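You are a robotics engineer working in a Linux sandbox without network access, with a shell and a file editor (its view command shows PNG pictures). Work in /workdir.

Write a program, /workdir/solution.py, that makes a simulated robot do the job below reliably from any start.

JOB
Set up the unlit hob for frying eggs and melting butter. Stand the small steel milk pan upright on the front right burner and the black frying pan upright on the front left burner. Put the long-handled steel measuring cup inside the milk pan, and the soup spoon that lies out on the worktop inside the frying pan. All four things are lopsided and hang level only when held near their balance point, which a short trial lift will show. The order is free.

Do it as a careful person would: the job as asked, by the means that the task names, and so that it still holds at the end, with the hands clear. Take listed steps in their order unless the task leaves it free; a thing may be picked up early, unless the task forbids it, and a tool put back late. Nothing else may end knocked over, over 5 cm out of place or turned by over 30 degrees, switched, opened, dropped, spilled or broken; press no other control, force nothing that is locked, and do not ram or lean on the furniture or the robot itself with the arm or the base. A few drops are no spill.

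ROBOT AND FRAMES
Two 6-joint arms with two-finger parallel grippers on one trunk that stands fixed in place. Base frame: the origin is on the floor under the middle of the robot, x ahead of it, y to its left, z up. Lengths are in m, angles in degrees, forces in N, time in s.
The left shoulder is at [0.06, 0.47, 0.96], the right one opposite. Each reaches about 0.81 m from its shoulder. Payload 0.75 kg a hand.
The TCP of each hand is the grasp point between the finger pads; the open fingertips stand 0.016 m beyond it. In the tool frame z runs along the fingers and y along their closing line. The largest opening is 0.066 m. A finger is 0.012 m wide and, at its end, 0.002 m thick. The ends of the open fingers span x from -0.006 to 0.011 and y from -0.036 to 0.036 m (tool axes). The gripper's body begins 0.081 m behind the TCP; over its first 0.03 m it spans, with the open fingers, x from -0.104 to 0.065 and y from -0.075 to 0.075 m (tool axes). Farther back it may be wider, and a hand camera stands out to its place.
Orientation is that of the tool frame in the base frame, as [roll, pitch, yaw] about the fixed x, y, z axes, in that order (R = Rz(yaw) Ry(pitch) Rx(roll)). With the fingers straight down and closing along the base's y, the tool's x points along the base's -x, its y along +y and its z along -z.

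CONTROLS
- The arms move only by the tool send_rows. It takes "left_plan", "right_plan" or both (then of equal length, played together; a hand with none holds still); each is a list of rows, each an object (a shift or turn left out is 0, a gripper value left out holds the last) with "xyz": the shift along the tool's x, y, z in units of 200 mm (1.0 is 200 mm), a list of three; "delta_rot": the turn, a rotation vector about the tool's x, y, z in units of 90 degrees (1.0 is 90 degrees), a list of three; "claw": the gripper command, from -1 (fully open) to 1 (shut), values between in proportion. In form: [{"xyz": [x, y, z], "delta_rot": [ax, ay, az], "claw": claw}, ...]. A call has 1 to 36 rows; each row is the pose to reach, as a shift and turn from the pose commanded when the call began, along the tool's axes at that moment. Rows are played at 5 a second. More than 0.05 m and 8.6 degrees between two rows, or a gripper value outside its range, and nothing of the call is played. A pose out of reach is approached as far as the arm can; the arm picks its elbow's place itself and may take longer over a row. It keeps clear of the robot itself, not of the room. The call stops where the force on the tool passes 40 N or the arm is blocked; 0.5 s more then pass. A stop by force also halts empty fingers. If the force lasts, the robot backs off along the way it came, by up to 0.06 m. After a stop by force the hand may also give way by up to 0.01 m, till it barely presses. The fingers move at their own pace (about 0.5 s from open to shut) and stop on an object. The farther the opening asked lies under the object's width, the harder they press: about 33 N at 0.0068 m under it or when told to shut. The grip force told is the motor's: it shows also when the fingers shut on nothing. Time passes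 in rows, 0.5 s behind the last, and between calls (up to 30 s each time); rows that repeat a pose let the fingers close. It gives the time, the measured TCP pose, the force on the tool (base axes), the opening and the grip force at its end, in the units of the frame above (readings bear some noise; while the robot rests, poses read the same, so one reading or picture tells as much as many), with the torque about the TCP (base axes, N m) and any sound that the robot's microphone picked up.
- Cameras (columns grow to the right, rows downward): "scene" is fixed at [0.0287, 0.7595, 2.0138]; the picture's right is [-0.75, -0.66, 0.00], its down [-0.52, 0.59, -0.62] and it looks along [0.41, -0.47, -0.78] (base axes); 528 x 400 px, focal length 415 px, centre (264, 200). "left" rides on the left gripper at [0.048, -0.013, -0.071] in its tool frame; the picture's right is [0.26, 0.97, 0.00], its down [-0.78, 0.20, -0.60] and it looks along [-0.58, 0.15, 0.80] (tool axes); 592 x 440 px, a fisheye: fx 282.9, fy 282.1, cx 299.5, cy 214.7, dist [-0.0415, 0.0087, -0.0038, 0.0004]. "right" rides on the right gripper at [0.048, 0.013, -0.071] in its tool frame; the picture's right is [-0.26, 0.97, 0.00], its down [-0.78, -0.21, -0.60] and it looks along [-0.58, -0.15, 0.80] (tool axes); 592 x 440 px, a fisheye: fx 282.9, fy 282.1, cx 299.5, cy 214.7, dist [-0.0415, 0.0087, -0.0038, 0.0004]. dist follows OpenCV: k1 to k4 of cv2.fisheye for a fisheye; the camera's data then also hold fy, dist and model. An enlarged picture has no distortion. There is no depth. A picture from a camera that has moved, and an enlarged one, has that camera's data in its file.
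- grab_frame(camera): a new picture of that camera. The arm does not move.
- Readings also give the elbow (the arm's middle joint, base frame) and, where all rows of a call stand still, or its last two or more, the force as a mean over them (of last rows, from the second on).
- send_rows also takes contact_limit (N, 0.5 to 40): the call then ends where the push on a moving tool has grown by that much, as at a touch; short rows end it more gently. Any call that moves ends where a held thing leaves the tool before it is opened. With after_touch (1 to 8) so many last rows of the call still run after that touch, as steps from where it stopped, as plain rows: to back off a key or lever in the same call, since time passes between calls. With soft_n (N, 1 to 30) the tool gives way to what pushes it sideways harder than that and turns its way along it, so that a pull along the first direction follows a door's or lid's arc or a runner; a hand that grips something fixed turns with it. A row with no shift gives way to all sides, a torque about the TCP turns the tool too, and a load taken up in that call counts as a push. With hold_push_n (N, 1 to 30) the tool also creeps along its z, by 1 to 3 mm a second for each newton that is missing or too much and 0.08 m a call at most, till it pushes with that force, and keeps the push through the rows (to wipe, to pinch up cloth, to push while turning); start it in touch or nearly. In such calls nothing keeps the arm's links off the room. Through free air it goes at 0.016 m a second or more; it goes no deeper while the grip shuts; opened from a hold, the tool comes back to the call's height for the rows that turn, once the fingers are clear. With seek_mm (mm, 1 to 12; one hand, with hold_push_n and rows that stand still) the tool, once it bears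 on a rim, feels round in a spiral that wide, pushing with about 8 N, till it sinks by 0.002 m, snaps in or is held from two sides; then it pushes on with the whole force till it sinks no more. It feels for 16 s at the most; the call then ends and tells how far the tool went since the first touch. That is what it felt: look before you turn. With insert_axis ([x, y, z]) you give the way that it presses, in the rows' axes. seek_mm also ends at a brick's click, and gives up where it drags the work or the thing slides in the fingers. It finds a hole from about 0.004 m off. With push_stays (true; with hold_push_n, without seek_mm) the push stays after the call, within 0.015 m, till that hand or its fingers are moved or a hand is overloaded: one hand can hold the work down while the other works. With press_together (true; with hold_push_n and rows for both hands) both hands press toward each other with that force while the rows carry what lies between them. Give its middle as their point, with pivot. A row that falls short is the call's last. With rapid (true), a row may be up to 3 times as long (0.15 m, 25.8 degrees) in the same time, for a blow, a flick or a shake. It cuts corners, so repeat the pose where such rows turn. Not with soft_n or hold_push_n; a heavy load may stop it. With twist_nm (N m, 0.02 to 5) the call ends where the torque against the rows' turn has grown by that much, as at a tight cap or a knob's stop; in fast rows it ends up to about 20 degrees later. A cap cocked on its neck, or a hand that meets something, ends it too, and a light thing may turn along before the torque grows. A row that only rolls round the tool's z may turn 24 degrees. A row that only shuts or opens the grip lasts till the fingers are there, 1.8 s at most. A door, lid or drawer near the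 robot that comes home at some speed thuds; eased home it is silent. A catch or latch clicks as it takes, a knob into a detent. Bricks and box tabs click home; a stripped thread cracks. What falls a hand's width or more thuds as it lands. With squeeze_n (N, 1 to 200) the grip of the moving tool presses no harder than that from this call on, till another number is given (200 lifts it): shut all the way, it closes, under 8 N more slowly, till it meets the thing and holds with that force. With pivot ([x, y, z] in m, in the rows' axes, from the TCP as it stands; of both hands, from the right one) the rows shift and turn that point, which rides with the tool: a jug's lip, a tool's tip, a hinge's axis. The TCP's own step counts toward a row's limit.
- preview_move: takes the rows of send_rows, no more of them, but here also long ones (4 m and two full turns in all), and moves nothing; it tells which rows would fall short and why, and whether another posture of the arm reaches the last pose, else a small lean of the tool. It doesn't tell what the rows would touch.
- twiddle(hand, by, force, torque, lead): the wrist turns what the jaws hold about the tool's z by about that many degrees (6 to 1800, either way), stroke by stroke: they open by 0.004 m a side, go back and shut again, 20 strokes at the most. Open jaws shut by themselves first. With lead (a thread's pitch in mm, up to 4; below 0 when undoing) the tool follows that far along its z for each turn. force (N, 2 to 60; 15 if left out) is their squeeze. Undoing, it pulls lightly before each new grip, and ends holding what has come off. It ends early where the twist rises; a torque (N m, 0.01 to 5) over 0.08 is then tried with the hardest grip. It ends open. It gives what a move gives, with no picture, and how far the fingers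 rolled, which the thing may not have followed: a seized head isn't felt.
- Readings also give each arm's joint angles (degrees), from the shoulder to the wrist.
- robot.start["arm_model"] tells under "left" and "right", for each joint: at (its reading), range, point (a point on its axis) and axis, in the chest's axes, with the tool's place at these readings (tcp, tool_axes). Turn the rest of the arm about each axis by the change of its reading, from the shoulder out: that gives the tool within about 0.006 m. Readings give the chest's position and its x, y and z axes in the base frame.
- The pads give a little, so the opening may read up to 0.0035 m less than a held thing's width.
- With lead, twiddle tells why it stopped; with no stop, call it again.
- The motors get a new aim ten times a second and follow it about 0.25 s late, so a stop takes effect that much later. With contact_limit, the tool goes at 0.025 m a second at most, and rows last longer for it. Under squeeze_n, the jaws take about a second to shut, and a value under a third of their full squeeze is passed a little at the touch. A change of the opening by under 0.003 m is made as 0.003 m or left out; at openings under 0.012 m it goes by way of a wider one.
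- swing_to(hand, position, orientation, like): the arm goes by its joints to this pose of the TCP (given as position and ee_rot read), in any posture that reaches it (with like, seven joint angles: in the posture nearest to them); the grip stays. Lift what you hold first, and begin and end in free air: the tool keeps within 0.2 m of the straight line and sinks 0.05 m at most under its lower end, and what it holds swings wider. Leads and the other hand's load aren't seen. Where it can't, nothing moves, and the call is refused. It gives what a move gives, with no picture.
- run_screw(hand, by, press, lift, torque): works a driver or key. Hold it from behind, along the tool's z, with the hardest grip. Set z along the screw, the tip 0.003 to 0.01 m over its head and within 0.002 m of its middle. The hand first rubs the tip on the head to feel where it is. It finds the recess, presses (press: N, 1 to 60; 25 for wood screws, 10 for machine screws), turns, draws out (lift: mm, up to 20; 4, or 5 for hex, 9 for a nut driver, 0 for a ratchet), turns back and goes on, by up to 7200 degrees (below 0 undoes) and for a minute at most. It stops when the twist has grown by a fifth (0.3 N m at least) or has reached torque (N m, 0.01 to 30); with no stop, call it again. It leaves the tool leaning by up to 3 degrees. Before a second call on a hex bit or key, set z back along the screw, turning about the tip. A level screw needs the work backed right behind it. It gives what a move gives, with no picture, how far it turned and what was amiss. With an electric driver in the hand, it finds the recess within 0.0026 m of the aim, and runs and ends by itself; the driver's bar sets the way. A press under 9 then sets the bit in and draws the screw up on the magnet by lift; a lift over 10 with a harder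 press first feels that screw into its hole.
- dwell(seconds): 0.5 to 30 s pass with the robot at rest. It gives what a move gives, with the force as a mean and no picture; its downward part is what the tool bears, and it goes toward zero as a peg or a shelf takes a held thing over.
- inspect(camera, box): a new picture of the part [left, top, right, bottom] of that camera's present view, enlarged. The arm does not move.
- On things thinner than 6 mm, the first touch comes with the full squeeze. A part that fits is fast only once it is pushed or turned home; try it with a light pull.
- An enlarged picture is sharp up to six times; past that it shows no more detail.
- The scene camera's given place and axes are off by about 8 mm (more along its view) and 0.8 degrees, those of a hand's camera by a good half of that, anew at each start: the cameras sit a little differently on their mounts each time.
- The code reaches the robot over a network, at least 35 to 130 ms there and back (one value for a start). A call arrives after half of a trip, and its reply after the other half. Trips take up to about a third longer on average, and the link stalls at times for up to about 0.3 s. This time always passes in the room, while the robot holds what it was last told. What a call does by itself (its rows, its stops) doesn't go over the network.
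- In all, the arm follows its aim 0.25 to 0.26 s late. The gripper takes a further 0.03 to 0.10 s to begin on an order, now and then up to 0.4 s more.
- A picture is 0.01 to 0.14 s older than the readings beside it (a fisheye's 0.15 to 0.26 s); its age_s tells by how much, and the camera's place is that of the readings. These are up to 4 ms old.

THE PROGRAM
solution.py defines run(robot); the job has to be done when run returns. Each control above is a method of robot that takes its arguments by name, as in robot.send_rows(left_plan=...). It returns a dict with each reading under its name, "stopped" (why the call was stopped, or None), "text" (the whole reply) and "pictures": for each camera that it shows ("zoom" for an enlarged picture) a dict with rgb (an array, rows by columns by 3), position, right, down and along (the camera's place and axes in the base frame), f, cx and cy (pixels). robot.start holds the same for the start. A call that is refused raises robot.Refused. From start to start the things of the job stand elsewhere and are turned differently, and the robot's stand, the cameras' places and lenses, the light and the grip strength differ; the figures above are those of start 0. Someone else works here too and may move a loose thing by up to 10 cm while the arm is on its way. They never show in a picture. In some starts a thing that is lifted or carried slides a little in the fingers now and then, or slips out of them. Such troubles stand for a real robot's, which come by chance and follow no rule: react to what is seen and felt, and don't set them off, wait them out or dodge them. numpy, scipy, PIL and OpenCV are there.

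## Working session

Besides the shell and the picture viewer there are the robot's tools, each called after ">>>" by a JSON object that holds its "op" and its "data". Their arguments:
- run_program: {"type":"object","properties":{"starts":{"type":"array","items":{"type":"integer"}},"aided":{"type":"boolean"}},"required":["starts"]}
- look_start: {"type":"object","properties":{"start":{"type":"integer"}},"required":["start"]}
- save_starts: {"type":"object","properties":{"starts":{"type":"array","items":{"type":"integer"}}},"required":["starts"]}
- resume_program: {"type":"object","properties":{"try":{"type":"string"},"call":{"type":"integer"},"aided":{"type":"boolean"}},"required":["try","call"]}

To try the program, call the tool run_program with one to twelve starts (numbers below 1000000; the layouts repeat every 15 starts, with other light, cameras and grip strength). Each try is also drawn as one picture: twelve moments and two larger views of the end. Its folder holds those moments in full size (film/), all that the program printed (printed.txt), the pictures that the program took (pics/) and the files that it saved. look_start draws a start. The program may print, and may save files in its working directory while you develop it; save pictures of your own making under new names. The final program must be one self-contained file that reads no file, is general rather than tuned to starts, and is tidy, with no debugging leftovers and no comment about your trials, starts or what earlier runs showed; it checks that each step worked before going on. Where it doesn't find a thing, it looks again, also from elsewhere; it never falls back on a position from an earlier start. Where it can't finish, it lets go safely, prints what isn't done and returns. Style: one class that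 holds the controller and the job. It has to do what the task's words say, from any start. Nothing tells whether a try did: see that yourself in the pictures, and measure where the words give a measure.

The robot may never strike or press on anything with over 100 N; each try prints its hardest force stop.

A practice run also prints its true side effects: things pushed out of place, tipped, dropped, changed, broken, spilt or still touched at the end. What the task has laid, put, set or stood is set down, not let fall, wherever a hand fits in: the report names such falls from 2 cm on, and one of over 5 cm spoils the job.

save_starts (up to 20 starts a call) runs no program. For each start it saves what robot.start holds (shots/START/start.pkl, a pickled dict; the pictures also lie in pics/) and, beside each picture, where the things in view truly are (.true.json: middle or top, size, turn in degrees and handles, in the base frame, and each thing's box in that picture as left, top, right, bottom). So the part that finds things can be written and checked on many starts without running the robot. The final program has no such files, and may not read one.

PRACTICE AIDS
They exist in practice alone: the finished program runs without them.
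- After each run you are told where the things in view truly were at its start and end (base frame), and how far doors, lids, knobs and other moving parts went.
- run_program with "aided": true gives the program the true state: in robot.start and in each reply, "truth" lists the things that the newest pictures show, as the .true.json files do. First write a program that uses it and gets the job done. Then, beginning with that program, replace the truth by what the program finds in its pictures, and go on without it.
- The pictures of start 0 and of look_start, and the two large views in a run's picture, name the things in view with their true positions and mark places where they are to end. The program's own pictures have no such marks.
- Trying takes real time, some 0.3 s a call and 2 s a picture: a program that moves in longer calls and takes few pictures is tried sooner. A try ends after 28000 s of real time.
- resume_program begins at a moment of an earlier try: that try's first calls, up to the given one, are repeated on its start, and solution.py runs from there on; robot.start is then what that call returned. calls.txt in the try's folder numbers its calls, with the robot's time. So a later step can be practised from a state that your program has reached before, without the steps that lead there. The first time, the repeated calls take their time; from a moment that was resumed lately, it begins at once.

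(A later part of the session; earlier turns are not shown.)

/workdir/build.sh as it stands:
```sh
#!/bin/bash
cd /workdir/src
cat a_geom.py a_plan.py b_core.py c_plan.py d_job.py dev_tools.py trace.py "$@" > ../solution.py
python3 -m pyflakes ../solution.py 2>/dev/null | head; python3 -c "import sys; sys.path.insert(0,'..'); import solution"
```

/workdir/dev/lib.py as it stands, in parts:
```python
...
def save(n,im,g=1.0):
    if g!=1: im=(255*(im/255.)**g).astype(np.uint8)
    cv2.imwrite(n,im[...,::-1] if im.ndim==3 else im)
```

>>> {"op": "run_program", "data": {"starts": [73,74,75,76,77,78,79,80,81,82,83,84]}}

```text
start 73: the program ran to its end; ended at 272 s after 271 calls; force stops 0; side effects: none; picture: runs/034_start73/film.png
truly, at the start (base frame, m): milk pan middle [0.423, -0.475, 0.959], turned 90.0 degrees; front right burner top [0.535, -0.31, 0.957], turned -90.0 degrees; frying pan middle [0.5, 0.497, 0.948], turned 90.0 degrees; front left burner top [0.535, 0.14, 0.957], turned -90.0 degrees; measuring cup middle [0.342, -0.72, 0.936], turned -1.0 degrees; soup spoon middle [0.316, 0.601, 0.919], turned -74.0 degrees; back right burner knob middle [0.398, -0.151, 0.93], turned to 0.0 degrees (shut 0.0, open 180.0); middle burner knob middle [0.398, -0.085, 0.93], turned to 0.0 degrees (shut 0.0, open 180.0); front right burner knob middle [0.398, -0.217, 0.93], turned to 0.0 degrees (shut 0.0, open 180.0); back left burner knob middle [0.398, -0.019, 0.93], turned to 0.0 degrees (shut 0.0, open 180.0); front left burner knob middle [0.398, 0.047, 0.93], turned to 0.0 degrees (shut 0.0, open 180.0); oven temperature knob middle [0.266, -0.205, 0.812], turned to -0.0 degrees (shut 0.0, open 290.0); oven function knob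 middle [0.266, -0.015, 0.812], turned to -0.0 degrees (shut 0.0, open 180.0); boiled egg middle [0.752, 0.376, 1.063], turned 0.0 degrees; front right burner cap middle [0.535, -0.31, 0.938], turned -90.0 degrees; boiled egg middle [0.752, 0.314, 1.063], turned 0.0 degrees
truly, at the end (base frame, m): milk pan middle [0.541, -0.236, 1.006], turned 86.0 degrees; front right burner top [0.535, -0.31, 0.957], turned -90.0 degrees; frying pan middle [0.536, 0.218, 0.995], turned 89.0 degrees; front left burner top [0.535, 0.14, 0.957], turned -90.0 degrees; measuring cup middle [0.556, -0.315, 0.998], turned -4.0 degrees; soup spoon middle [0.536, 0.141, 0.971], turned -32.0 degrees
truly, parts that move: back right burner knob turns from 0 (shut) to 180 (open) degrees: 0 at the start, 0 to 0 on the way, 0 at the end; middle burner knob turns from 0 (shut) to 180 (open) degrees: 0 at the start, 0 to 0 on the way, 0 at the end; front right burner knob turns from 0 (shut) to 180 (open) degrees: 0 at the start, 0 to 0 on the way, 0 at the end; back left burner knob turns from 0 (shut) to 180 (open) degrees: 0 at the start, 0 to 0 on the way, 0 at the end; front left burner knob turns from 0 (shut) to 180 (open) degrees: 0 at the start, 0 to 0 on the way, 0 at the end; oven temperature knob turns from 0 (shut) to 290 (open) degrees: -0 at the start, -0 to -0 on the way, -0 at the end; oven function knob turns from 0 (shut) to 180 (open) degrees: -0 at the start, -0 to -0 on the way, -0 at the end; built-in fridge door turns from 0 (shut) to 90 (open) degrees: 0 at the start, 0 to 0 on the way, 0 at the end

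start 74: the program ran to its end; ended at 288 s after 281 calls; force stops 0; side effects: none; picture: runs/034_start74/film.png
truly, at the start (base frame, m): milk pan middle [0.423, -0.375, 0.959], turned 90.0 degrees; front right burner top [0.535, -0.21, 0.957], turned -90.0 degrees; frying pan middle [0.5, 0.597, 0.948], turned 90.0 degrees; front left burner top [0.535, 0.24, 0.957], turned -90.0 degrees; measuring cup middle [0.41, -0.609, 0.936], turned 27.0 degrees; soup spoon middle [0.37, 0.7, 0.919], turned 0.0 degrees; front left burner knob middle [0.398, 0.147, 0.93], turned to 0.0 degrees (shut 0.0, open 180.0); back left burner knob middle [0.398, 0.081, 0.93], turned to 0.0 degrees (shut 0.0, open 180.0); middle burner knob middle [0.398, 0.015, 0.93], turned to 0.0 degrees (shut 0.0, open 180.0); front left burner cap middle [0.535, 0.24, 0.938], turned -90.0 degrees; back right burner knob middle [0.398, -0.051, 0.93], turned to 0.0 degrees (shut 0.0, open 180.0); front right burner knob middle [0.398, -0.117, 0.93], turned to 0.0 degrees (shut 0.0, open 180.0); left pan support middle [0.64, 0.238, 0.938], turned -90.0 degrees; kettle switch middle [0.622, -0.633, 0.948], turned to 0.0 degrees (shut 0.0, open 14.0); top cutlery drawer middle [0.478, -0.605, 0.775], slid to 0.0 (shut 0.0, open 0.433); middle pan support middle [0.661, 0.015, 0.938], turned -90.0 degrees
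truly, at the end (base frame, m): milk pan middle [0.455, -0.206, 1.006], turned 178.0 degrees; front right burner top [0.535, -0.21, 0.957], turned -90.0 degrees; frying pan middle [0.535, 0.316, 0.995], turned 89.0 degrees; front left burner top [0.535, 0.24, 0.957], turned -90.0 degrees; measuring cup middle [0.552, -0.203, 0.999], turned 17.0 degrees; soup spoon middle [0.532, 0.243, 0.971], turned 2.0 degrees
truly, parts that move: front left burner knob turns from 0 (shut) to 180 (open) degrees: 0 at the start, 0 to 0 on the way, 0 at the end; back left burner knob turns from 0 (shut) to 180 (open) degrees: 0 at the start, 0 to 0 on the way, 0 at the end; middle burner knob turns from 0 (shut) to 180 (open) degrees: 0 at the start, 0 to 0 on the way, 0 at the end; back right burner knob turns from 0 (shut) to 180 (open) degrees: 0 at the start, 0 to 0 on the way, 0 at the end; front right burner knob turns from 0 (shut) to 180 (open) degrees: 0 at the start, 0 to 0 on the way, 0 at the end; kettle switch turns from 0 (shut) to 14 (open) degrees: 0 at the start, 0 to 0 on the way, 0 at the end; top cutlery drawer slides from 0 (shut) to 433 (open) mm: 0 at the start, 0 to 0 on the way, 0 at the end; oven temperature knob turns from 0 (shut) to 290 (open) degrees: 0 at the start, 0 to 0 on the way, 0 at the end

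start 75: the program ran to its end; ended at 345 s after 348 calls; force stops 0; side effects: none; picture: runs/034_start75/film.png
truly, at the start (base frame, m): milk pan middle [0.443, -0.463, 0.959], turned -172.0 degrees; front right burner top [0.635, -0.21, 0.957], turned -90.0 degrees; frying pan middle [0.584, 0.501, 0.948], turned 178.0 degrees; front left burner top [0.635, 0.24, 0.957], turned -90.0 degrees; measuring cup middle [0.433, -0.644, 0.936], turned 177.0 degrees; soup spoon middle [0.598, 0.754, 0.919], turned -107.0 degrees; front left burner knob middle [0.498, 0.147, 0.93], turned to 0.0 degrees (shut 0.0, open 180.0); back left burner knob middle [0.498, 0.081, 0.93], turned to 0.0 degrees (shut 0.0, open 180.0); middle burner knob middle [0.498, 0.015, 0.93], turned to 0.0 degrees (shut 0.0, open 180.0); oven function knob middle [0.366, 0.085, 0.812], turned to -0.0 degrees (shut 0.0, open 180.0); back right burner knob middle [0.498, -0.051, 0.93], turned to 0.0 degrees (shut 0.0, open 180.0); front right burner knob middle [0.498, -0.117, 0.93], turned to 0.0 degrees (shut 0.0, open 180.0); oven temperature knob middle [0.366, -0.105, 0.812], turned to 0.0 degrees (shut 0.0, open 290.0); front left burner cap middle [0.635, 0.24, 0.938], turned -90.0 degrees
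truly, at the end (base frame, m): milk pan middle [0.559, -0.207, 1.006], turned -180.0 degrees; frying pan middle [0.557, 0.24, 0.995], turned 179.0 degrees; front left burner top [0.635, 0.24, 0.957], turned -90.0 degrees; measuring cup middle [0.609, -0.235, 1.0], turned -135.0 degrees; soup spoon middle [0.633, 0.235, 0.971], turned 167.0 degrees
truly, parts that move: front left burner knob turns from 0 (shut) to 180 (open) degrees: 0 at the start, 0 to 0 on the way, 0 at the end; back left burner knob turns from 0 (shut) to 180 (open) degrees: 0 at the start, 0 to 0 on the way, 0 at the end; middle burner knob turns from 0 (shut) to 180 (open) degrees: 0 at the start, 0 to 0 on the way, 0 at the end; oven function knob turns from 0 (shut) to 180 (open) degrees: -0 at the start, -0 to -0 on the way, -0 at the end; back right burner knob turns from 0 (shut) to 180 (open) degrees: 0 at the start, 0 to 0 on the way, 0 at the end; front right burner knob turns from 0 (shut) to 180 (open) degrees: 0 at the start, 0 to 0 on the way, 0 at the end; oven temperature knob turns from 0 (shut) to 290 (open) degrees: 0 at the start, 0 to 0 on the way, 0 at the end; kettle switch turns from 0 (shut) to 14 (open) degrees: 0 at the start, 0 to 0 on the way, 0 at the end

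start 76: the program ran to its end; ended at 324 s after 321 calls; force stops 0; side effects: none; picture: runs/034_start76/film.png
truly, at the start (base frame, m): milk pan middle [0.474, -0.535, 0.959], turned 152.0 degrees; front right burner top [0.587, -0.31, 0.957], turned -90.0 degrees; frying pan middle [0.55, 0.497, 0.948], turned 90.0 degrees; front left burner top [0.585, 0.14, 0.957], turned -90.0 degrees; measuring cup middle [0.399, -0.783, 0.936], turned 104.0 degrees; soup spoon middle [0.42, 0.6, 0.919], turned 0.0 degrees; front right burner knob middle [0.448, -0.217, 0.93], turned to 0.0 degrees (shut 0.0, open 180.0); back right burner knob middle [0.448, -0.151, 0.93], turned to 0.0 degrees (shut 0.0, open 180.0); front left burner knob middle [0.448, 0.047, 0.93], turned to 0.0 degrees (shut 0.0, open 180.0); middle burner knob middle [0.448, -0.085, 0.93], turned to 0.0 degrees (shut 0.0, open 180.0); back left burner knob middle [0.448, -0.019, 0.93], turned to 0.0 degrees (shut 0.0, open 180.0); oven temperature knob middle [0.316, -0.205, 0.812], turned to -0.0 degrees (shut 0.0, open 290.0); oven function knob middle [0.316, -0.015, 0.812], turned to -0.0 degrees (shut 0.0, open 180.0); front right burner cap middle [0.585, -0.31, 0.938], turned -90.0 degrees; front left burner cap middle [0.585, 0.14, 0.938], turned -90.0 degrees
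truly, at the end (base frame, m): milk pan middle [0.515, -0.306, 1.006], turned -179.0 degrees; front right burner top [0.587, -0.31, 0.957], turned -90.0 degrees; frying pan middle [0.586, 0.214, 0.995], turned 89.0 degrees; front left burner top [0.585, 0.14, 0.957], turned -90.0 degrees; measuring cup middle [0.564, -0.338, 1.0], turned -132.0 degrees; soup spoon middle [0.582, 0.138, 0.971], turned -30.0 degrees
truly, parts that move: front right burner knob turns from 0 (shut) to 180 (open) degrees: 0 at the start, 0 to 0 on the way, 0 at the end; back right burner knob turns from 0 (shut) to 180 (open) degrees: 0 at the start, 0 to 0 on the way, 0 at the end; front left burner knob turns from 0 (shut) to 180 (open) degrees: 0 at the start, 0 to 0 on the way, 0 at the end; middle burner knob turns from 0 (shut) to 180 (open) degrees: 0 at the start, 0 to 0 on the way, 0 at the end; back left burner knob turns from 0 (shut) to 180 (open) degrees: 0 at the start, 0 to 0 on the way, 0 at the end; oven temperature knob turns from 0 (shut) to 290 (open) degrees: -0 at the start, -0 to -0 on the way, -0 at the end; oven function knob turns from 0 (shut) to 180 (open) degrees: -0 at the start, -0 to -0 on the way, -0 at the end; built-in fridge door turns from 0 (shut) to 90 (open) degrees: 0 at the start, 0 to 0 on the way, 0 at the end

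start 77: the program ran to its end; ended at 312 s after 322 calls; force stops 0; side effects: none; picture: runs/034_start77/film.png
truly, at the start (base frame, m): milk pan middle [0.506, -0.51, 0.959], turned -5.0 degrees; front right burner top [0.585, -0.26, 0.957], turned -90.0 degrees; frying pan middle [0.55, 0.547, 0.948], turned 90.0 degrees; front left burner top [0.585, 0.19, 0.957], turned -90.0 degrees; measuring cup middle [0.468, -0.691, 0.936], turned -145.0 degrees; soup spoon middle [0.351, 0.702, 0.919], turned -72.0 degrees; front right burner knob middle [0.448, -0.167, 0.93], turned to 0.0 degrees (shut 0.0, open 180.0); back right burner knob middle [0.448, -0.101, 0.93], turned to 0.0 degrees (shut 0.0, open 180.0); middle burner knob middle [0.448, -0.035, 0.93], turned to 0.0 degrees (shut 0.0, open 180.0); front left burner knob middle [0.448, 0.097, 0.93], turned to 0.0 degrees (shut 0.0, open 180.0); back left burner knob middle [0.448, 0.031, 0.93], turned to 0.0 degrees (shut 0.0, open 180.0); oven temperature knob middle [0.316, -0.155, 0.812], turned to 0.0 degrees (shut 0.0, open 290.0); front right burner cap middle [0.585, -0.26, 0.938], turned -90.0 degrees; oven function knob middle [0.316, 0.035, 0.812], turned to 0.0 degrees (shut 0.0, open 180.0); front left burner cap middle [0.585, 0.19, 0.938], turned -90.0 degrees; right pan support middle [0.69, -0.258, 0.938], turned -90.0 degrees
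truly, at the end (base frame, m): milk pan middle [0.581, -0.334, 1.006], turned -90.0 degrees; frying pan middle [0.585, 0.262, 0.995], turned 88.0 degrees; front left burner top [0.585, 0.185, 0.957], turned -89.0 degrees; measuring cup middle [0.553, -0.281, 1.0], turned -153.0 degrees; soup spoon middle [0.578, 0.186, 0.971], turned -62.0 degrees
truly, parts that move: front right burner knob turns from 0 (shut) to 180 (open) degrees: 0 at the start, 0 to 0 on the way, 0 at the end; back right burner knob turns from 0 (shut) to 180 (open) degrees: 0 at the start, 0 to 0 on the way, 0 at the end; middle burner knob turns from 0 (shut) to 180 (open) degrees: 0 at the start, 0 to 0 on the way, 0 at the end; front left burner knob turns from 0 (shut) to 180 (open) degrees: 0 at the start, 0 to 0 on the way, 0 at the end; back left burner knob turns from 0 (shut) to 180 (open) degrees: 0 at the start, 0 to 0 on the way, 0 at the end; oven temperature knob turns from 0 (shut) to 290 (open) degrees: 0 at the start, 0 to 0 on the way, 0 at the end; oven function knob turns from 0 (shut) to 180 (open) degrees: 0 at the start, 0 to 0 on the way, 0 at the end; kettle switch turns from 0 (shut) to 14 (open) degrees: 0 at the start, 0 to 0 on the way, 0 at the end

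start 78: the program ran to its end; ended at 347 s after 343 calls; force stops 0; side effects: none; picture: runs/034_start78/film.png
truly, at the start (base frame, m): milk pan middle [0.393, -0.528, 0.959], turned -176.0 degrees; front right burner top [0.585, -0.31, 0.957], turned -90.0 degrees; frying pan middle [0.55, 0.497, 0.948], turned 90.0 degrees; front left burner top [0.585, 0.14, 0.957], turned -90.0 degrees; measuring cup middle [0.48, -0.723, 0.936], turned 48.0 degrees; soup spoon middle [0.372, 0.644, 0.919], turned -90.0 degrees; front left burner knob middle [0.448, 0.047, 0.93], turned to 0.0 degrees (shut 0.0, open 180.0); back right burner knob middle [0.448, -0.151, 0.93], turned to 0.0 degrees (shut 0.0, open 180.0); middle burner knob middle [0.448, -0.085, 0.93], turned to 0.0 degrees (shut 0.0, open 180.0); back left burner knob middle [0.448, -0.019, 0.93], turned to 0.0 degrees (shut 0.0, open 180.0); front right burner knob middle [0.448, -0.217, 0.93], turned to 0.0 degrees (shut 0.0, open 180.0); oven temperature knob middle [0.316, -0.205, 0.812], turned to -0.0 degrees (shut 0.0, open 290.0); oven function knob middle [0.316, -0.015, 0.812], turned to 0.0 degrees (shut 0.0, open 180.0); front left burner cap middle [0.585, 0.14, 0.938], turned -90.0 degrees; front right burner cap middle [0.585, -0.31, 0.938], turned -90.0 degrees
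truly, at the end (base frame, m): milk pan middle [0.589, -0.383, 1.006], turned -82.0 degrees; front right burner top [0.585, -0.31, 0.957], turned -90.0 degrees; frying pan middle [0.587, 0.216, 0.995], turned 89.0 degrees; front left burner top [0.585, 0.14, 0.957], turned -90.0 degrees; measuring cup middle [0.604, -0.294, 0.999], turned 38.0 degrees; soup spoon middle [0.584, 0.138, 0.971], turned -30.0 degrees
truly, parts that move: front left burner knob turns from 0 (shut) to 180 (open) degrees: 0 at the start, 0 to 0 on the way, 0 at the end; back right burner knob turns from 0 (shut) to 180 (open) degrees: 0 at the start, 0 to 0 on the way, 0 at the end; middle burner knob turns from 0 (shut) to 180 (open) degrees: 0 at the start, 0 to 0 on the way, 0 at the end; back left burner knob turns from 0 (shut) to 180 (open) degrees: 0 at the start, 0 to 0 on the way, 0 at the end; front right burner knob turns from 0 (shut) to 180 (open) degrees: 0 at the start, 0 to 0 on the way, 0 at the end; oven temperature knob turns from 0 (shut) to 290 (open) degrees: -0 at the start, -0 to -0 on the way, -0 at the end; oven function knob turns from 0 (shut) to 180 (open) degrees: 0 at the start, 0 to 0 on the way, 0 at the end; built-in fridge door turns from 0 (shut) to 90 (open) degrees: 0 at the start, 0 to 0 on the way, 0 at the end

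start 79: the program ran to its end; ended at 286 s after 281 calls; force stops 0; side effects: none; picture: runs/034_start79/film.png
truly, at the start (base frame, m): milk pan middle [0.409, -0.476, 0.959], turned 3.0 degrees; front right burner top [0.535, -0.26, 0.957], turned -90.0 degrees; frying pan middle [0.528, 0.52, 0.948], turned 92.0 degrees; front left burner top [0.535, 0.19, 0.957], turned -90.0 degrees; measuring cup middle [0.346, -0.768, 0.936], turned -166.0 degrees; soup spoon middle [0.309, 0.73, 0.919], turned 110.0 degrees; front left burner knob middle [0.398, 0.097, 0.93], turned to 0.0 degrees (shut 0.0, open 180.0); back left burner knob middle [0.398, 0.031, 0.93], turned to 0.0 degrees (shut 0.0, open 180.0); middle burner knob middle [0.398, -0.035, 0.93], turned to 0.0 degrees (shut 0.0, open 180.0); back right burner knob middle [0.398, -0.101, 0.93], turned to 0.0 degrees (shut 0.0, open 180.0); oven function knob middle [0.266, 0.035, 0.812], turned to -0.0 degrees (shut 0.0, open 180.0); front left burner cap middle [0.535, 0.19, 0.938], turned -90.0 degrees; front right burner knob middle [0.398, -0.167, 0.93], turned to 0.0 degrees (shut 0.0, open 180.0); kettle switch middle [0.622, -0.683, 0.948], turned to 0.0 degrees (shut 0.0, open 14.0); top cutlery drawer middle [0.478, -0.655, 0.775], slid to 0.0 (shut 0.0, open 0.433); left pan support middle [0.64, 0.188, 0.938], turned -90.0 degrees
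truly, at the end (base frame, m): milk pan middle [0.53, -0.334, 1.006], turned -92.0 degrees; frying pan middle [0.535, 0.268, 0.995], turned 89.0 degrees; front left burner top [0.535, 0.19, 0.957], turned -90.0 degrees; measuring cup middle [0.502, -0.267, 1.0], turned -165.0 degrees; soup spoon middle [0.532, 0.191, 0.971], turned 119.0 degrees
truly, parts that move: front left burner knob turns from 0 (shut) to 180 (open) degrees: 0 at the start, 0 to 0 on the way, 0 at the end; back left burner knob turns from 0 (shut) to 180 (open) degrees: 0 at the start, 0 to 0 on the way, 0 at the end; middle burner knob turns from 0 (shut) to 180 (open) degrees: 0 at the start, 0 to 0 on the way, 0 at the end; back right burner knob turns from 0 (shut) to 180 (open) degrees: 0 at the start, 0 to 0 on the way, 0 at the end; oven function knob turns from 0 (shut) to 180 (open) degrees: -0 at the start, -0 to -0 on the way, -0 at the end; front right burner knob turns from 0 (shut) to 180 (open) degrees: 0 at the start, 0 to 0 on the way, 0 at the end; kettle switch turns from 0 (shut) to 14 (open) degrees: 0 at the start, 0 to 0 on the way, 0 at the end; top cutlery drawer slides from 0 (shut) to 433 (open) mm: 0 at the start, 0 to 0 on the way, 0 at the end

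start 80: the program ran to its end; ended at 258 s after 278 calls; force stops 0; side effects: none; picture: runs/034_start80/film.png
truly, at the start (base frame, m): milk pan middle [0.448, -0.513, 0.959], turned -13.0 degrees; front right burner top [0.535, -0.26, 0.957], turned -90.0 degrees; frying pan middle [0.5, 0.547, 0.948], turned 90.0 degrees; front left burner top [0.535, 0.19, 0.957], turned -90.0 degrees; measuring cup middle [0.434, -0.747, 0.936], turned 12.0 degrees; soup spoon middle [0.341, 0.67, 0.919], turned -90.0 degrees; front left burner knob middle [0.398, 0.097, 0.93], turned to 0.0 degrees (shut 0.0, open 180.0); back left burner knob middle [0.398, 0.031, 0.93], turned to 0.0 degrees (shut 0.0, open 180.0); middle burner knob middle [0.398, -0.035, 0.93], turned to 0.0 degrees (shut 0.0, open 180.0); back right burner knob middle [0.398, -0.101, 0.93], turned to 0.0 degrees (shut 0.0, open 180.0); front left burner cap middle [0.535, 0.19, 0.938], turned -90.0 degrees; front right burner knob middle [0.398, -0.167, 0.93], turned to 0.0 degrees (shut 0.0, open 180.0); oven temperature knob middle [0.266, -0.155, 0.812], turned to -0.0 degrees (shut 0.0, open 290.0); kettle switch middle [0.622, -0.683, 0.948], turned to 0.0 degrees (shut 0.0, open 14.0); left pan support middle [0.64, 0.188, 0.938], turned -90.0 degrees; top cutlery drawer middle [0.478, -0.655, 0.775], slid to 0.0 (shut 0.0, open 0.433)
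truly, at the end (base frame, m): milk pan middle [0.529, -0.337, 1.006], turned -91.0 degrees; frying pan middle [0.534, 0.267, 0.995], turned 91.0 degrees; front left burner top [0.535, 0.19, 0.957], turned -90.0 degrees; measuring cup middle [0.556, -0.255, 0.999], turned 11.0 degrees; soup spoon middle [0.532, 0.186, 0.971], turned -60.0 degrees
truly, parts that move: front left burner knob turns from 0 (shut) to 180 (open) degrees: 0 at the start, 0 to 0 on the way, 0 at the end; back left burner knob turns from 0 (shut) to 180 (open) degrees: 0 at the start, 0 to 0 on the way, 0 at the end; middle burner knob turns from 0 (shut) to 180 (open) degrees: 0 at the start, 0 to 0 on the way, 0 at the end; back right burner knob turns from 0 (shut) to 180 (open) degrees: 0 at the start, 0 to 0 on the way, 0 at the end; front right burner knob turns from 0 (shut) to 180 (open) degrees: 0 at the start, 0 to 0 on the way, 0 at the end; oven temperature knob turns from 0 (shut) to 290 (open) degrees: -0 at the start, -0 to -0 on the way, -0 at the end; kettle switch turns from 0 (shut) to 14 (open) degrees: 0 at the start, 0 to 0 on the way, 0 at the end; top cutlery drawer slides from 0 (shut) to 433 (open) mm: 0 at the start, 0 to 0 on the way, 0 at the end

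start 81: the program ran to its end; ended at 270 s after 275 calls; force stops 0; side effects: none; picture: runs/034_start81/film.png
truly, at the start (base frame, m): milk pan middle [0.407, -0.466, 0.959], turned -178.0 degrees; front right burner top [0.585, -0.21, 0.957], turned -90.0 degrees; frying pan middle [0.55, 0.597, 0.948], turned 90.0 degrees; front left burner top [0.585, 0.24, 0.957], turned -90.0 degrees; measuring cup middle [0.375, -0.674, 0.936], turned -170.0 degrees; soup spoon middle [0.339, 0.714, 0.919], turned 98.0 degrees; front right burner knob middle [0.448, -0.117, 0.93], turned to 0.0 degrees (shut 0.0, open 180.0); back left burner knob middle [0.448, 0.081, 0.93], turned to 0.0 degrees (shut 0.0, open 180.0); back right burner knob middle [0.448, -0.051, 0.93], turned to 0.0 degrees (shut 0.0, open 180.0); front left burner knob middle [0.448, 0.147, 0.93], turned to 0.0 degrees (shut 0.0, open 180.0); middle burner knob middle [0.448, 0.015, 0.93], turned to 0.0 degrees (shut 0.0, open 180.0); oven temperature knob middle [0.316, -0.105, 0.812], turned to 0.0 degrees (shut 0.0, open 290.0); oven function knob middle [0.316, 0.085, 0.812], turned to -0.0 degrees (shut 0.0, open 180.0); front right burner cap middle [0.585, -0.21, 0.938], turned -90.0 degrees; front left burner cap middle [0.585, 0.24, 0.938], turned -90.0 degrees
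truly, at the end (base frame, m): milk pan middle [0.509, -0.206, 1.006], turned 178.0 degrees; frying pan middle [0.584, 0.315, 0.995], turned 89.0 degrees; front left burner top [0.585, 0.24, 0.957], turned -90.0 degrees; measuring cup middle [0.556, -0.24, 1.0], turned -140.0 degrees; soup spoon middle [0.58, 0.235, 0.971], turned -3.0 degrees
truly, parts that move: front right burner knob turns from 0 (shut) to 180 (open) degrees: 0 at the start, 0 to 0 on the way, 0 at the end; back left burner knob turns from 0 (shut) to 180 (open) degrees: 0 at the start, 0 to 0 on the way, 0 at the end; back right burner knob turns from 0 (shut) to 180 (open) degrees: 0 at the start, 0 to 0 on the way, 0 at the end; front left burner knob turns from 0 (shut) to 180 (open) degrees: 0 at the start, 0 to 0 on the way, 0 at the end; middle burner knob turns from 0 (shut) to 180 (open) degrees: 0 at the start, 0 to 0 on the way, 0 at the end; oven temperature knob turns from 0 (shut) to 290 (open) degrees: 0 at the start, 0 to 0 on the way, 0 at the end; oven function knob turns from 0 (shut) to 180 (open) degrees: -0 at the start, -0 to -0 on the way, -0 at the end; built-in fridge door turns from 0 (shut) to 90 (open) degrees: 0 at the start, 0 to 0 on the way, 0 at the end

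start 82: the program ran to its end; ended at 301 s after 296 calls; force stops 0; side effects: none; picture: runs/034_start82/film.png
truly, at the start (base frame, m): milk pan middle [0.398, -0.477, 0.959], turned 178.0 degrees; front right burner top [0.585, -0.26, 0.957], turned -90.0 degrees; frying pan middle [0.55, 0.547, 0.948], turned 90.0 degrees; front left burner top [0.585, 0.19, 0.957], turned -90.0 degrees; measuring cup middle [0.471, -0.762, 0.936], turned -47.0 degrees; soup spoon middle [0.348, 0.62, 0.919], turned 85.0 degrees; front left burner knob middle [0.448, 0.097, 0.93], turned to 0.0 degrees (shut 0.0, open 180.0); back left burner knob middle [0.448, 0.031, 0.93], turned to 0.0 degrees (shut 0.0, open 180.0); middle burner knob middle [0.448, -0.035, 0.93], turned to 0.0 degrees (shut 0.0, open 180.0); back right burner knob middle [0.448, -0.101, 0.93], turned to 0.0 degrees (shut 0.0, open 180.0); front right burner knob middle [0.448, -0.167, 0.93], turned to 0.0 degrees (shut 0.0, open 180.0); oven function knob middle [0.316, 0.035, 0.812], turned to -0.0 degrees (shut 0.0, open 180.0); oven temperature knob middle [0.316, -0.155, 0.812], turned to -0.0 degrees (shut 0.0, open 290.0); front left burner cap middle [0.585, 0.19, 0.938], turned -90.0 degrees; front right burner cap middle [0.585, -0.26, 0.938], turned -90.0 degrees
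truly, at the end (base frame, m): milk pan middle [0.507, -0.259, 1.006], turned 179.0 degrees; frying pan middle [0.583, 0.266, 0.995], turned 89.0 degrees; front left burner top [0.585, 0.19, 0.957], turned -90.0 degrees; measuring cup middle [0.605, -0.256, 0.999], turned 12.0 degrees; soup spoon middle [0.583, 0.188, 0.971], turned -17.0 degrees
truly, parts that move: front left burner knob turns from 0 (shut) to 180 (open) degrees: 0 at the start, 0 to 0 on the way, 0 at the end; back left burner knob turns from 0 (shut) to 180 (open) degrees: 0 at the start, 0 to 0 on the way, 0 at the end; middle burner knob turns from 0 (shut) to 180 (open) degrees: 0 at the start, 0 to 0 on the way, 0 at the end; back right burner knob turns from 0 (shut) to 180 (open) degrees: 0 at the start, 0 to 0 on the way, 0 at the end; front right burner knob turns from 0 (shut) to 180 (open) degrees: 0 at the start, 0 to 0 on the way, 0 at the end; oven function knob turns from 0 (shut) to 180 (open) degrees: -0 at the start, -0 to -0 on the way, -0 at the end; oven temperature knob turns from 0 (shut) to 290 (open) degrees: -0 at the start, -0 to -0 on the way, -0 at the end; built-in fridge door turns from 0 (shut) to 90 (open) degrees: 0 at the start, 0 to 0 on the way, 0 at the end

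start 83: the program ran to its end; ended at 247 s after 261 calls; force stops 0; side effects: none; picture: runs/034_start83/film.png
truly, at the start (base frame, m): milk pan middle [0.389, -0.55, 0.959], turned -177.0 degrees; front right burner top [0.535, -0.31, 0.957], turned -90.0 degrees; frying pan middle [0.436, 0.404, 0.948], turned 175.0 degrees; front left burner top [0.535, 0.14, 0.957], turned -90.0 degrees; measuring cup middle [0.367, -0.718, 0.936], turned -166.0 degrees; soup spoon middle [0.37, 0.6, 0.919], turned 0.0 degrees; back right burner knob middle [0.398, -0.151, 0.93], turned to 0.0 degrees (shut 0.0, open 180.0); front right burner knob middle [0.398, -0.217, 0.93], turned to 0.0 degrees (shut 0.0, open 180.0); middle burner knob middle [0.398, -0.085, 0.93], turned to 0.0 degrees (shut 0.0, open 180.0); back left burner knob middle [0.398, -0.019, 0.93], turned to 0.0 degrees (shut 0.0, open 180.0); front left burner knob middle [0.398, 0.047, 0.93], turned to 0.0 degrees (shut 0.0, open 180.0); front right burner cap middle [0.535, -0.31, 0.938], turned -90.0 degrees; boiled egg middle [0.752, 0.376, 1.063], turned 0.0 degrees; boiled egg middle [0.752, 0.314, 1.063], turned 0.0 degrees; right pan support middle [0.64, -0.308, 0.938], turned -90.0 degrees; front left burner cap middle [0.535, 0.14, 0.938], turned -90.0 degrees
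truly, at the end (base frame, m): milk pan middle [0.454, -0.31, 1.006], turned -178.0 degrees; frying pan middle [0.457, 0.143, 0.995], turned 177.0 degrees; front left burner top [0.535, 0.14, 0.957], turned -90.0 degrees; measuring cup middle [0.505, -0.338, 1.0], turned -132.0 degrees; soup spoon middle [0.533, 0.139, 0.971], turned -1.0 degrees
truly, parts that move: back right burner knob turns from 0 (shut) to 180 (open) degrees: 0 at the start, 0 to 0 on the way, 0 at the end; front right burner knob turns from 0 (shut) to 180 (open) degrees: 0 at the start, 0 to 0 on the way, 0 at the end; middle burner knob turns from 0 (shut) to 180 (open) degrees: 0 at the start, 0 to 0 on the way, 0 at the end; back left burner knob turns from 0 (shut) to 180 (open) degrees: 0 at the start, 0 to 0 on the way, 0 at the end; front left burner knob turns from 0 (shut) to 180 (open) degrees: 0 at the start, 0 to 0 on the way, 0 at the end; built-in fridge door turns from 0 (shut) to 90 (open) degrees: 0 at the start, 0 to 0 on the way, 0 at the end; oven temperature knob turns from 0 (shut) to 290 (open) degrees: -0 at the start, -0 to -0 on the way, -0 at the end; kettle switch turns from 0 (shut) to 14 (open) degrees: -0 at the start, -0 to -0 on the way, -0 at the end

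start 84: the program ran to its end; ended at 284 s after 294 calls; force stops 0; side effects: none; picture: runs/034_start84/film.png
truly, at the start (base frame, m): milk pan middle [0.309, -0.407, 0.959], turned 95.0 degrees; front right burner top [0.535, -0.26, 0.957], turned -90.0 degrees; frying pan middle [0.5, 0.547, 0.948], turned 90.0 degrees; front left burner top [0.535, 0.19, 0.957], turned -90.0 degrees; measuring cup middle [0.328, -0.816, 0.936], turned -110.0 degrees; soup spoon middle [0.298, 0.609, 0.919], turned -79.0 degrees; front left burner knob middle [0.398, 0.097, 0.93], turned to 0.0 degrees (shut 0.0, open 180.0); back left burner knob middle [0.398, 0.031, 0.93], turned to 0.0 degrees (shut 0.0, open 180.0); front right burner knob middle [0.398, -0.167, 0.93], turned to 0.0 degrees (shut 0.0, open 180.0); back right burner knob middle [0.398, -0.101, 0.93], turned to 0.0 degrees (shut 0.0, open 180.0); middle burner knob middle [0.398, -0.035, 0.93], turned to 0.0 degrees (shut 0.0, open 180.0); oven temperature knob middle [0.266, -0.155, 0.812], turned to -0.0 degrees (shut 0.0, open 290.0); oven function knob middle [0.266, 0.035, 0.812], turned to -0.0 degrees (shut 0.0, open 180.0); front left burner cap middle [0.535, 0.19, 0.938], turned -90.0 degrees; front right burner cap middle [0.535, -0.26, 0.938], turned -90.0 degrees; left pan support middle [0.64, 0.188, 0.938], turned -90.0 degrees
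truly, at the end (base frame, m): milk pan middle [0.461, -0.259, 1.006], turned -180.0 degrees; front right burner top [0.535, -0.26, 0.957], turned -90.0 degrees; frying pan middle [0.536, 0.27, 0.995], turned 88.0 degrees; front left burner top [0.535, 0.19, 0.957], turned -90.0 degrees; measuring cup middle [0.506, -0.286, 1.0], turned -119.0 degrees; soup spoon middle [0.532, 0.189, 0.971], turned -33.0 degrees
truly, parts that move: front left burner knob turns from 0 (shut) to 180 (open) degrees: 0 at the start, 0 to 0 on the way, 0 at the end; back left burner knob turns from 0 (shut) to 180 (open) degrees: 0 at the start, 0 to 0 on the way, 0 at the end; front right burner knob turns from 0 (shut) to 180 (open) degrees: 0 at the start, 0 to 0 on the way, 0 at the end; back right burner knob turns from 0 (shut) to 180 (open) degrees: 0 at the start, 0 to 0 on the way, 0 at the end; middle burner knob turns from 0 (shut) to 180 (open) degrees: 0 at the start, 0 to 0 on the way, 0 at the end; oven temperature knob turns from 0 (shut) to 290 (open) degrees: -0 at the start, -0 to -0 on the way, -0 at the end; oven function knob turns from 0 (shut) to 180 (open) degrees: -0 at the start, -0 to -0 on the way, -0 at the end; built-in fridge door turns from 0 (shut) to 90 (open) degrees: 0 at the start, 0 to 0 on the way, 0 at the end
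```

```bash
cd /workdir; cat > dev/t54.py <<'EOF'
import numpy as np
# start: right burner, left burner, milk (x,y,z,yaw), frying, cup, spoon
R={73:((.535,-.31),(.535,.14),(.541,-.236,1.006,86),(.536,.218,.995,89),(.556,-.315,.998,-4),(.536,.141,.971)),
74:((.535,-.21),(.535,.24),(.455,-.206,1.006,178),(.535,.316,.995,89),(.552,-.203,.999,17),(.532,.243,.971)),
75:((.635,-.21),(.635,.24),(.559,-.207,1.006,-180),(.557,.24,.995,179),(.609,-.235,1.0,-135),(.633,.235,.971)),
76:((.587,-.31),(.585,.14),(.515,-.306,1.006,-179),(.586,.214,.995,89),(.564,-.338,1.0,-132),(.582,.138,.971)),
77:((.585,-.26),(.585,.185),(.581,-.334,1.006,-90),(.585,.262,.995,88),(.553,-.281,1.0,-153),(.578,.186,.971)),
78:((.585,-.31),(.585,.14),(.589,-.383,1.006,-82),(.587,.216,.995,89),(.604,-.294,.999,38),(.584,.138,.971)),
79:((.535,-.26),(.535,.19),(.53,-.334,1.006,-92),(.535,.268,.995,89),(.502,-.267,1.0,-165),(.532,.191,.971)),
80:((.535,-.26),(.535,.19),(.529,-.337,1.006,-91),(.534,.267,.995,91),(.556,-.255,.999,11),(.532,.186,.971)),
81:((.585,-.21),(.585,.24),(.509,-.206,1.006,178),(.584,.315,.995,89),(.556,-.24,1.0,-140),(.58,.235,.971)),
82:((.585,-.26),(.585,.19),(.507,-.259,1.006,179),(.583,.266,.995,89),(.605,-.256,.999,12),(.583,.188,.971)),
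83:((.535,-.31),(.535,.14),(.454,-.31,1.006,-178),(.457,.143,.995,177),(.505,-.338,1.0,-132),(.533,.139,.971)),
84:((.535,-.26),(.535,.19),(.461,-.259,1.006,-180),(.536,.27,.995,88),(.506,-.286,1.0,-119),(.532,.189,.971))}
def bowl(p,d): a=np.radians(p[3]); return np.array(p[:2])-d*np.array([np.cos(a),np.sin(a)])
for s,(rb,lb,m,f,c,sp) in R.items():
    M,F,C=bowl(m,.075),bowl(f,.0775),bowl(c,.04)
    print(s,'mm: milk pan off burner %.0f, frying pan off burner %.0f, cup off pan middle %.0f, spoon off pan middle %.0f'%tuple(1000*np.linalg.norm(v) for v in (M-rb,F-lb,C-M,np.array(sp[:2])-F)))
EOF
python3 dev/t54.py; cat runs/034_start*/printed.txt | head; python3 - <<'EOF'
from PIL import Image
im=Image.open('/workdir/runs/034_start77/film.png'); print(im.size)
EOF
ls runs/034_start77/film
```

```text
73 mm: milk pan off burner 1, frying pan off burner 1, cup off pan middle 20, spoon off pan middle 1
74 mm: milk pan off burner 5, frying pan off burner 2, cup off pan middle 17, spoon off pan middle 5
75 mm: milk pan off burner 3, frying pan off burner 1, cup off pan middle 3, spoon off pan middle 4
76 mm: milk pan off burner 6, frying pan off burner 4, cup off pan middle 4, spoon off pan middle 3
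77 mm: milk pan off burner 4, frying pan off burner 3, cup off pan middle 9, spoon off pan middle 5
78 mm: milk pan off burner 7, frying pan off burner 2, cup off pan middle 12, spoon off pan middle 2
79 mm: milk pan off burner 3, frying pan off burner 1, cup off pan middle 8, spoon off pan middle 2
80 mm: milk pan off burner 5, frying pan off burner 1, cup off pan middle 14, spoon off pan middle 5
81 mm: milk pan off burner 2, frying pan off burner 3, cup off pan middle 6, spoon off pan middle 4
82 mm: milk pan off burner 3, frying pan off burner 4, cup off pan middle 17, spoon off pan middle 1
83 mm: milk pan off burner 7, frying pan off burner 1, cup off pan middle 3, spoon off pan middle 1
84 mm: milk pan off burner 1, frying pan off burner 3, cup off pan middle 13, spoon off pan middle 4
(1280, 1000)
00_0s.png
01_14s.png
02_41s.png
03_65s.png
04_82s.png
05_107s.png
06_127s.png
07_154s.png
08_181s.png
09_230s.png
10_272s.png
11_312s.png
```

View /workdir/runs/034_start77/film.png

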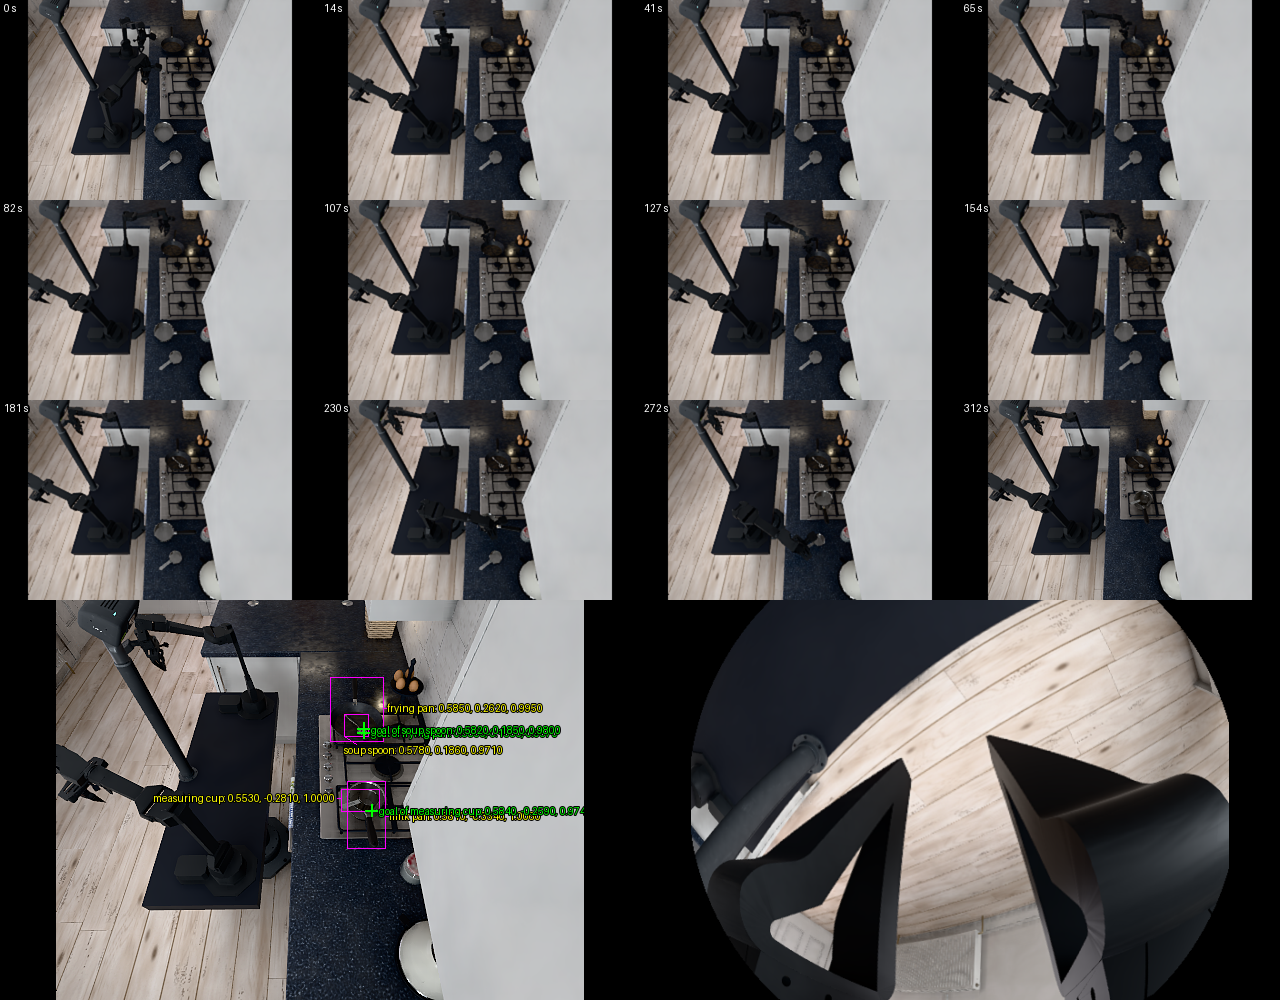

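```bash
cd /workdir; sed -n 40,75p runs/034_start77/calls.txt | cut -c1-220; ls runs/034_start77
```

```text
40 48.5 s send_rows
41 49.3 s send_rows
42 50.0 s send_rows
43 50.1 s grab_frame
44 50.2 s inspect
45 51.2 s send_rows
46 52.0 s send_rows
47 52.7 s send_rows
48 53.5 s send_rows
49 54.2 s send_rows
50 55.0 s send_rows
51 56.5 s send_rows
52 57.7 s send_rows
53 58.7 s send_rows
54 58.7 s grab_frame
55 58.8 s inspect
56 60.5 s send_rows
57 60.5 s grab_frame
58 60.6 s inspect
59 62.0 s send_rows
60 62.1 s grab_frame
61 62.2 s inspect
62 64.8 s send_rows
63 65.8 s send_rows
64 66.7 s send_rows
65 67.7 s send_rows
66 68.6 s send_rows
67 69.4 s send_rows
68 70.1 s send_rows
69 71.1 s send_rows
70 72.5 s send_rows
71 74.4 s send_rows
72 75.6 s send_rows
73 79.0 s send_rows
74 79.0 s grab_frame
75 82.3 s send_rows
calls.txt
film
film.png
pics
printed.txt
solution.py
```

```bash
cd /workdir; ls runs/034_start77/pics | wc -l; ls runs/034_start77/pics | sed -n 1,60p | tr '\n' ' '; echo; cat runs/034_start77/pics/$(ls runs/034_start77/pics | grep left.json | sed -n 8p) | head -c 600; cat > dev/t55.py <<'EOF'
import sys,glob,json,re
for d in sorted(glob.glob(f'/workdir/runs/{sys.argv[1]}_start*')):
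    C=[l.split() for l in open(d+'/calls.txt') if l[0].isdigit()]
    s=''.join({'send_rows':'r','grab_frame':'g','inspect':'i','swing_to':'s'}.get(c[3],'?') for c in C)
    # look_around: picture without a scene close-up, a move, a picture, a close-up
    print(d.split('/')[-1],[(C[m.start()][0],C[m.start()][1]) for m in re.finditer(r'rgr+gi',s)], 'surveys',len(re.findall(r'(sg){5}',s)))
EOF
python3 dev/t55.py 034
```

```text
264
000_left.json 000_left.png 000_right.json 000_right.png 000_scene.json 000_scene.png 006_scene.json 006_scene.png 007_zoom.json 007_zoom.png 008_zoom.json 008_zoom.png 009_zoom.json 009_zoom.png 010_zoom.json 010_zoom.png 011_zoom.json 011_zoom.png 012_zoom.json 012_zoom.png 013_zoom.json 013_zoom.png 014_zoom.json 014_zoom.png 015_zoom.json 015_zoom.png 019_left.json 019_left.png 021_left.json 021_left.png 024_left.json 024_left.png 026_left.json 026_left.png 028_left.json 028_left.png 038_left.json 038_left.png 039_zoom.json 039_zoom.png 049_left.json 049_left.png 050_zoom.json 050_zoom.png 062_left.json 062_left.png 063_zoom.json 063_zoom.png 065_left.json 065_left.png 066_zoom.json 066_zoom.png 068_left.json 068_left.png 069_zoom.json 069_zoom.png 085_left.json 085_left.png 088_left.json 088_left.png 
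{"position": [0.4238, 0.5619, 1.0119], "right": [-0.6734, 0.5364, -0.5088], "down": [0.343, 0.8363, 0.4278], "along": [0.6549, 0.1136, -0.7471], "f": 282.9, "cx": 299.5, "cy": 214.7, "fy": 282.1, "dist": [-0.0415, 0.0087, -0.0038, 0.0004], "model": "fisheye", "age_s": 0.184}034_start73 [] surveys 2
034_start74 [('92', '96.0')] surveys 2
034_start75 [('192', '208.3'), ('262', '275.8')] surveys 2
034_start76 [('180', '195.4')] surveys 2
034_start77 [('73', '79.0')] surveys 2
034_start78 [('95', '97.0'), ('177', '198.5'), ('202', '228.1')] surveys 2
034_start79 [] surveys 2
034_start80 [] surveys 2
034_start81 [] surveys 2
034_start82 [('111', '116.8')] surveys 2
034_start83 [] surveys 2
034_start84 [('199', '210.2')] surveys 2
```

```bash
cd /workdir; cat > dev/t56.py <<'EOF'
import sys,glob,re,json,os
from PIL import Image, ImageDraw
run=sys.argv[1]; rows=[]
for d in sorted(glob.glob(f'/workdir/runs/{run}_start*')):
    C=[l.split() for l in open(d+'/calls.txt') if l[0].isdigit()]
    s=''.join({'send_rows':'r','grab_frame':'g','inspect':'i','swing_to':'s'}.get(c[3],'?') for c in C)
    G=[k for k,c in enumerate(s) if c=='g']
    P=sorted(p for p in glob.glob(d+'/pics/*.png') if not p.endswith('zoom.png') and not os.path.basename(p).startswith('000'))
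    assert len(P)==len(G),(len(P),len(G))
    for m in re.finditer(r'rgr+gi',s):
        k=G.index(m.start()+1)
        rows.append((d.split('start')[-1],[(C[G[j]][1],P[j]) for j in (k-2,k-1,k)]))
W,H=266,198
im=Image.new('RGB',(W*6,H*((len(rows)+1)//2)))
for r,(s,ps) in enumerate(rows):
    for c,(t,p) in enumerate(ps):
        x,y=(r%2*3+c)*W,r//2*H
        im.paste(Image.open(p).resize((W,H)).point(lambda v:int(255*(v/255)**0.65)),(x,y)); ImageDraw.Draw(im).text((x+3,y+3),f'{s} t={t}',fill='yellow')
im.save(f'/workdir/pics/regrips_{run}.png')
EOF
python3 dev/t56.py 034
```

```text
(no output)
```

View /workdir/pics/regrips_034.png

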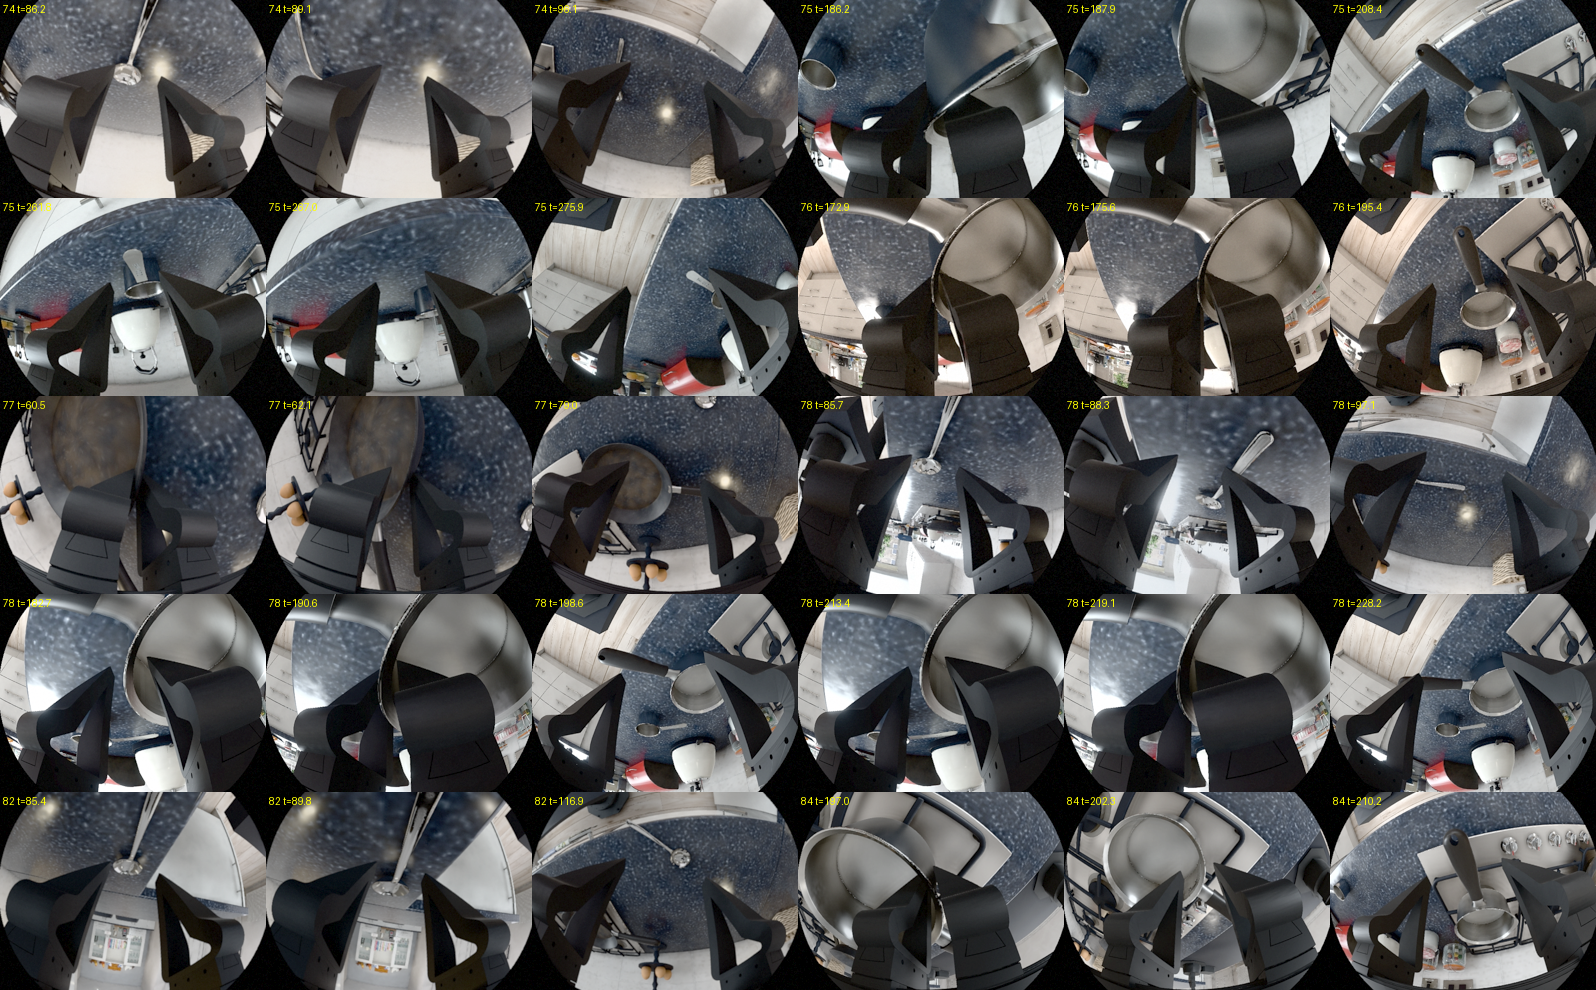

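```bash
cd /workdir; cp solution.py old/solution_034.py; ./build.sh
```

```text
(no output)
```

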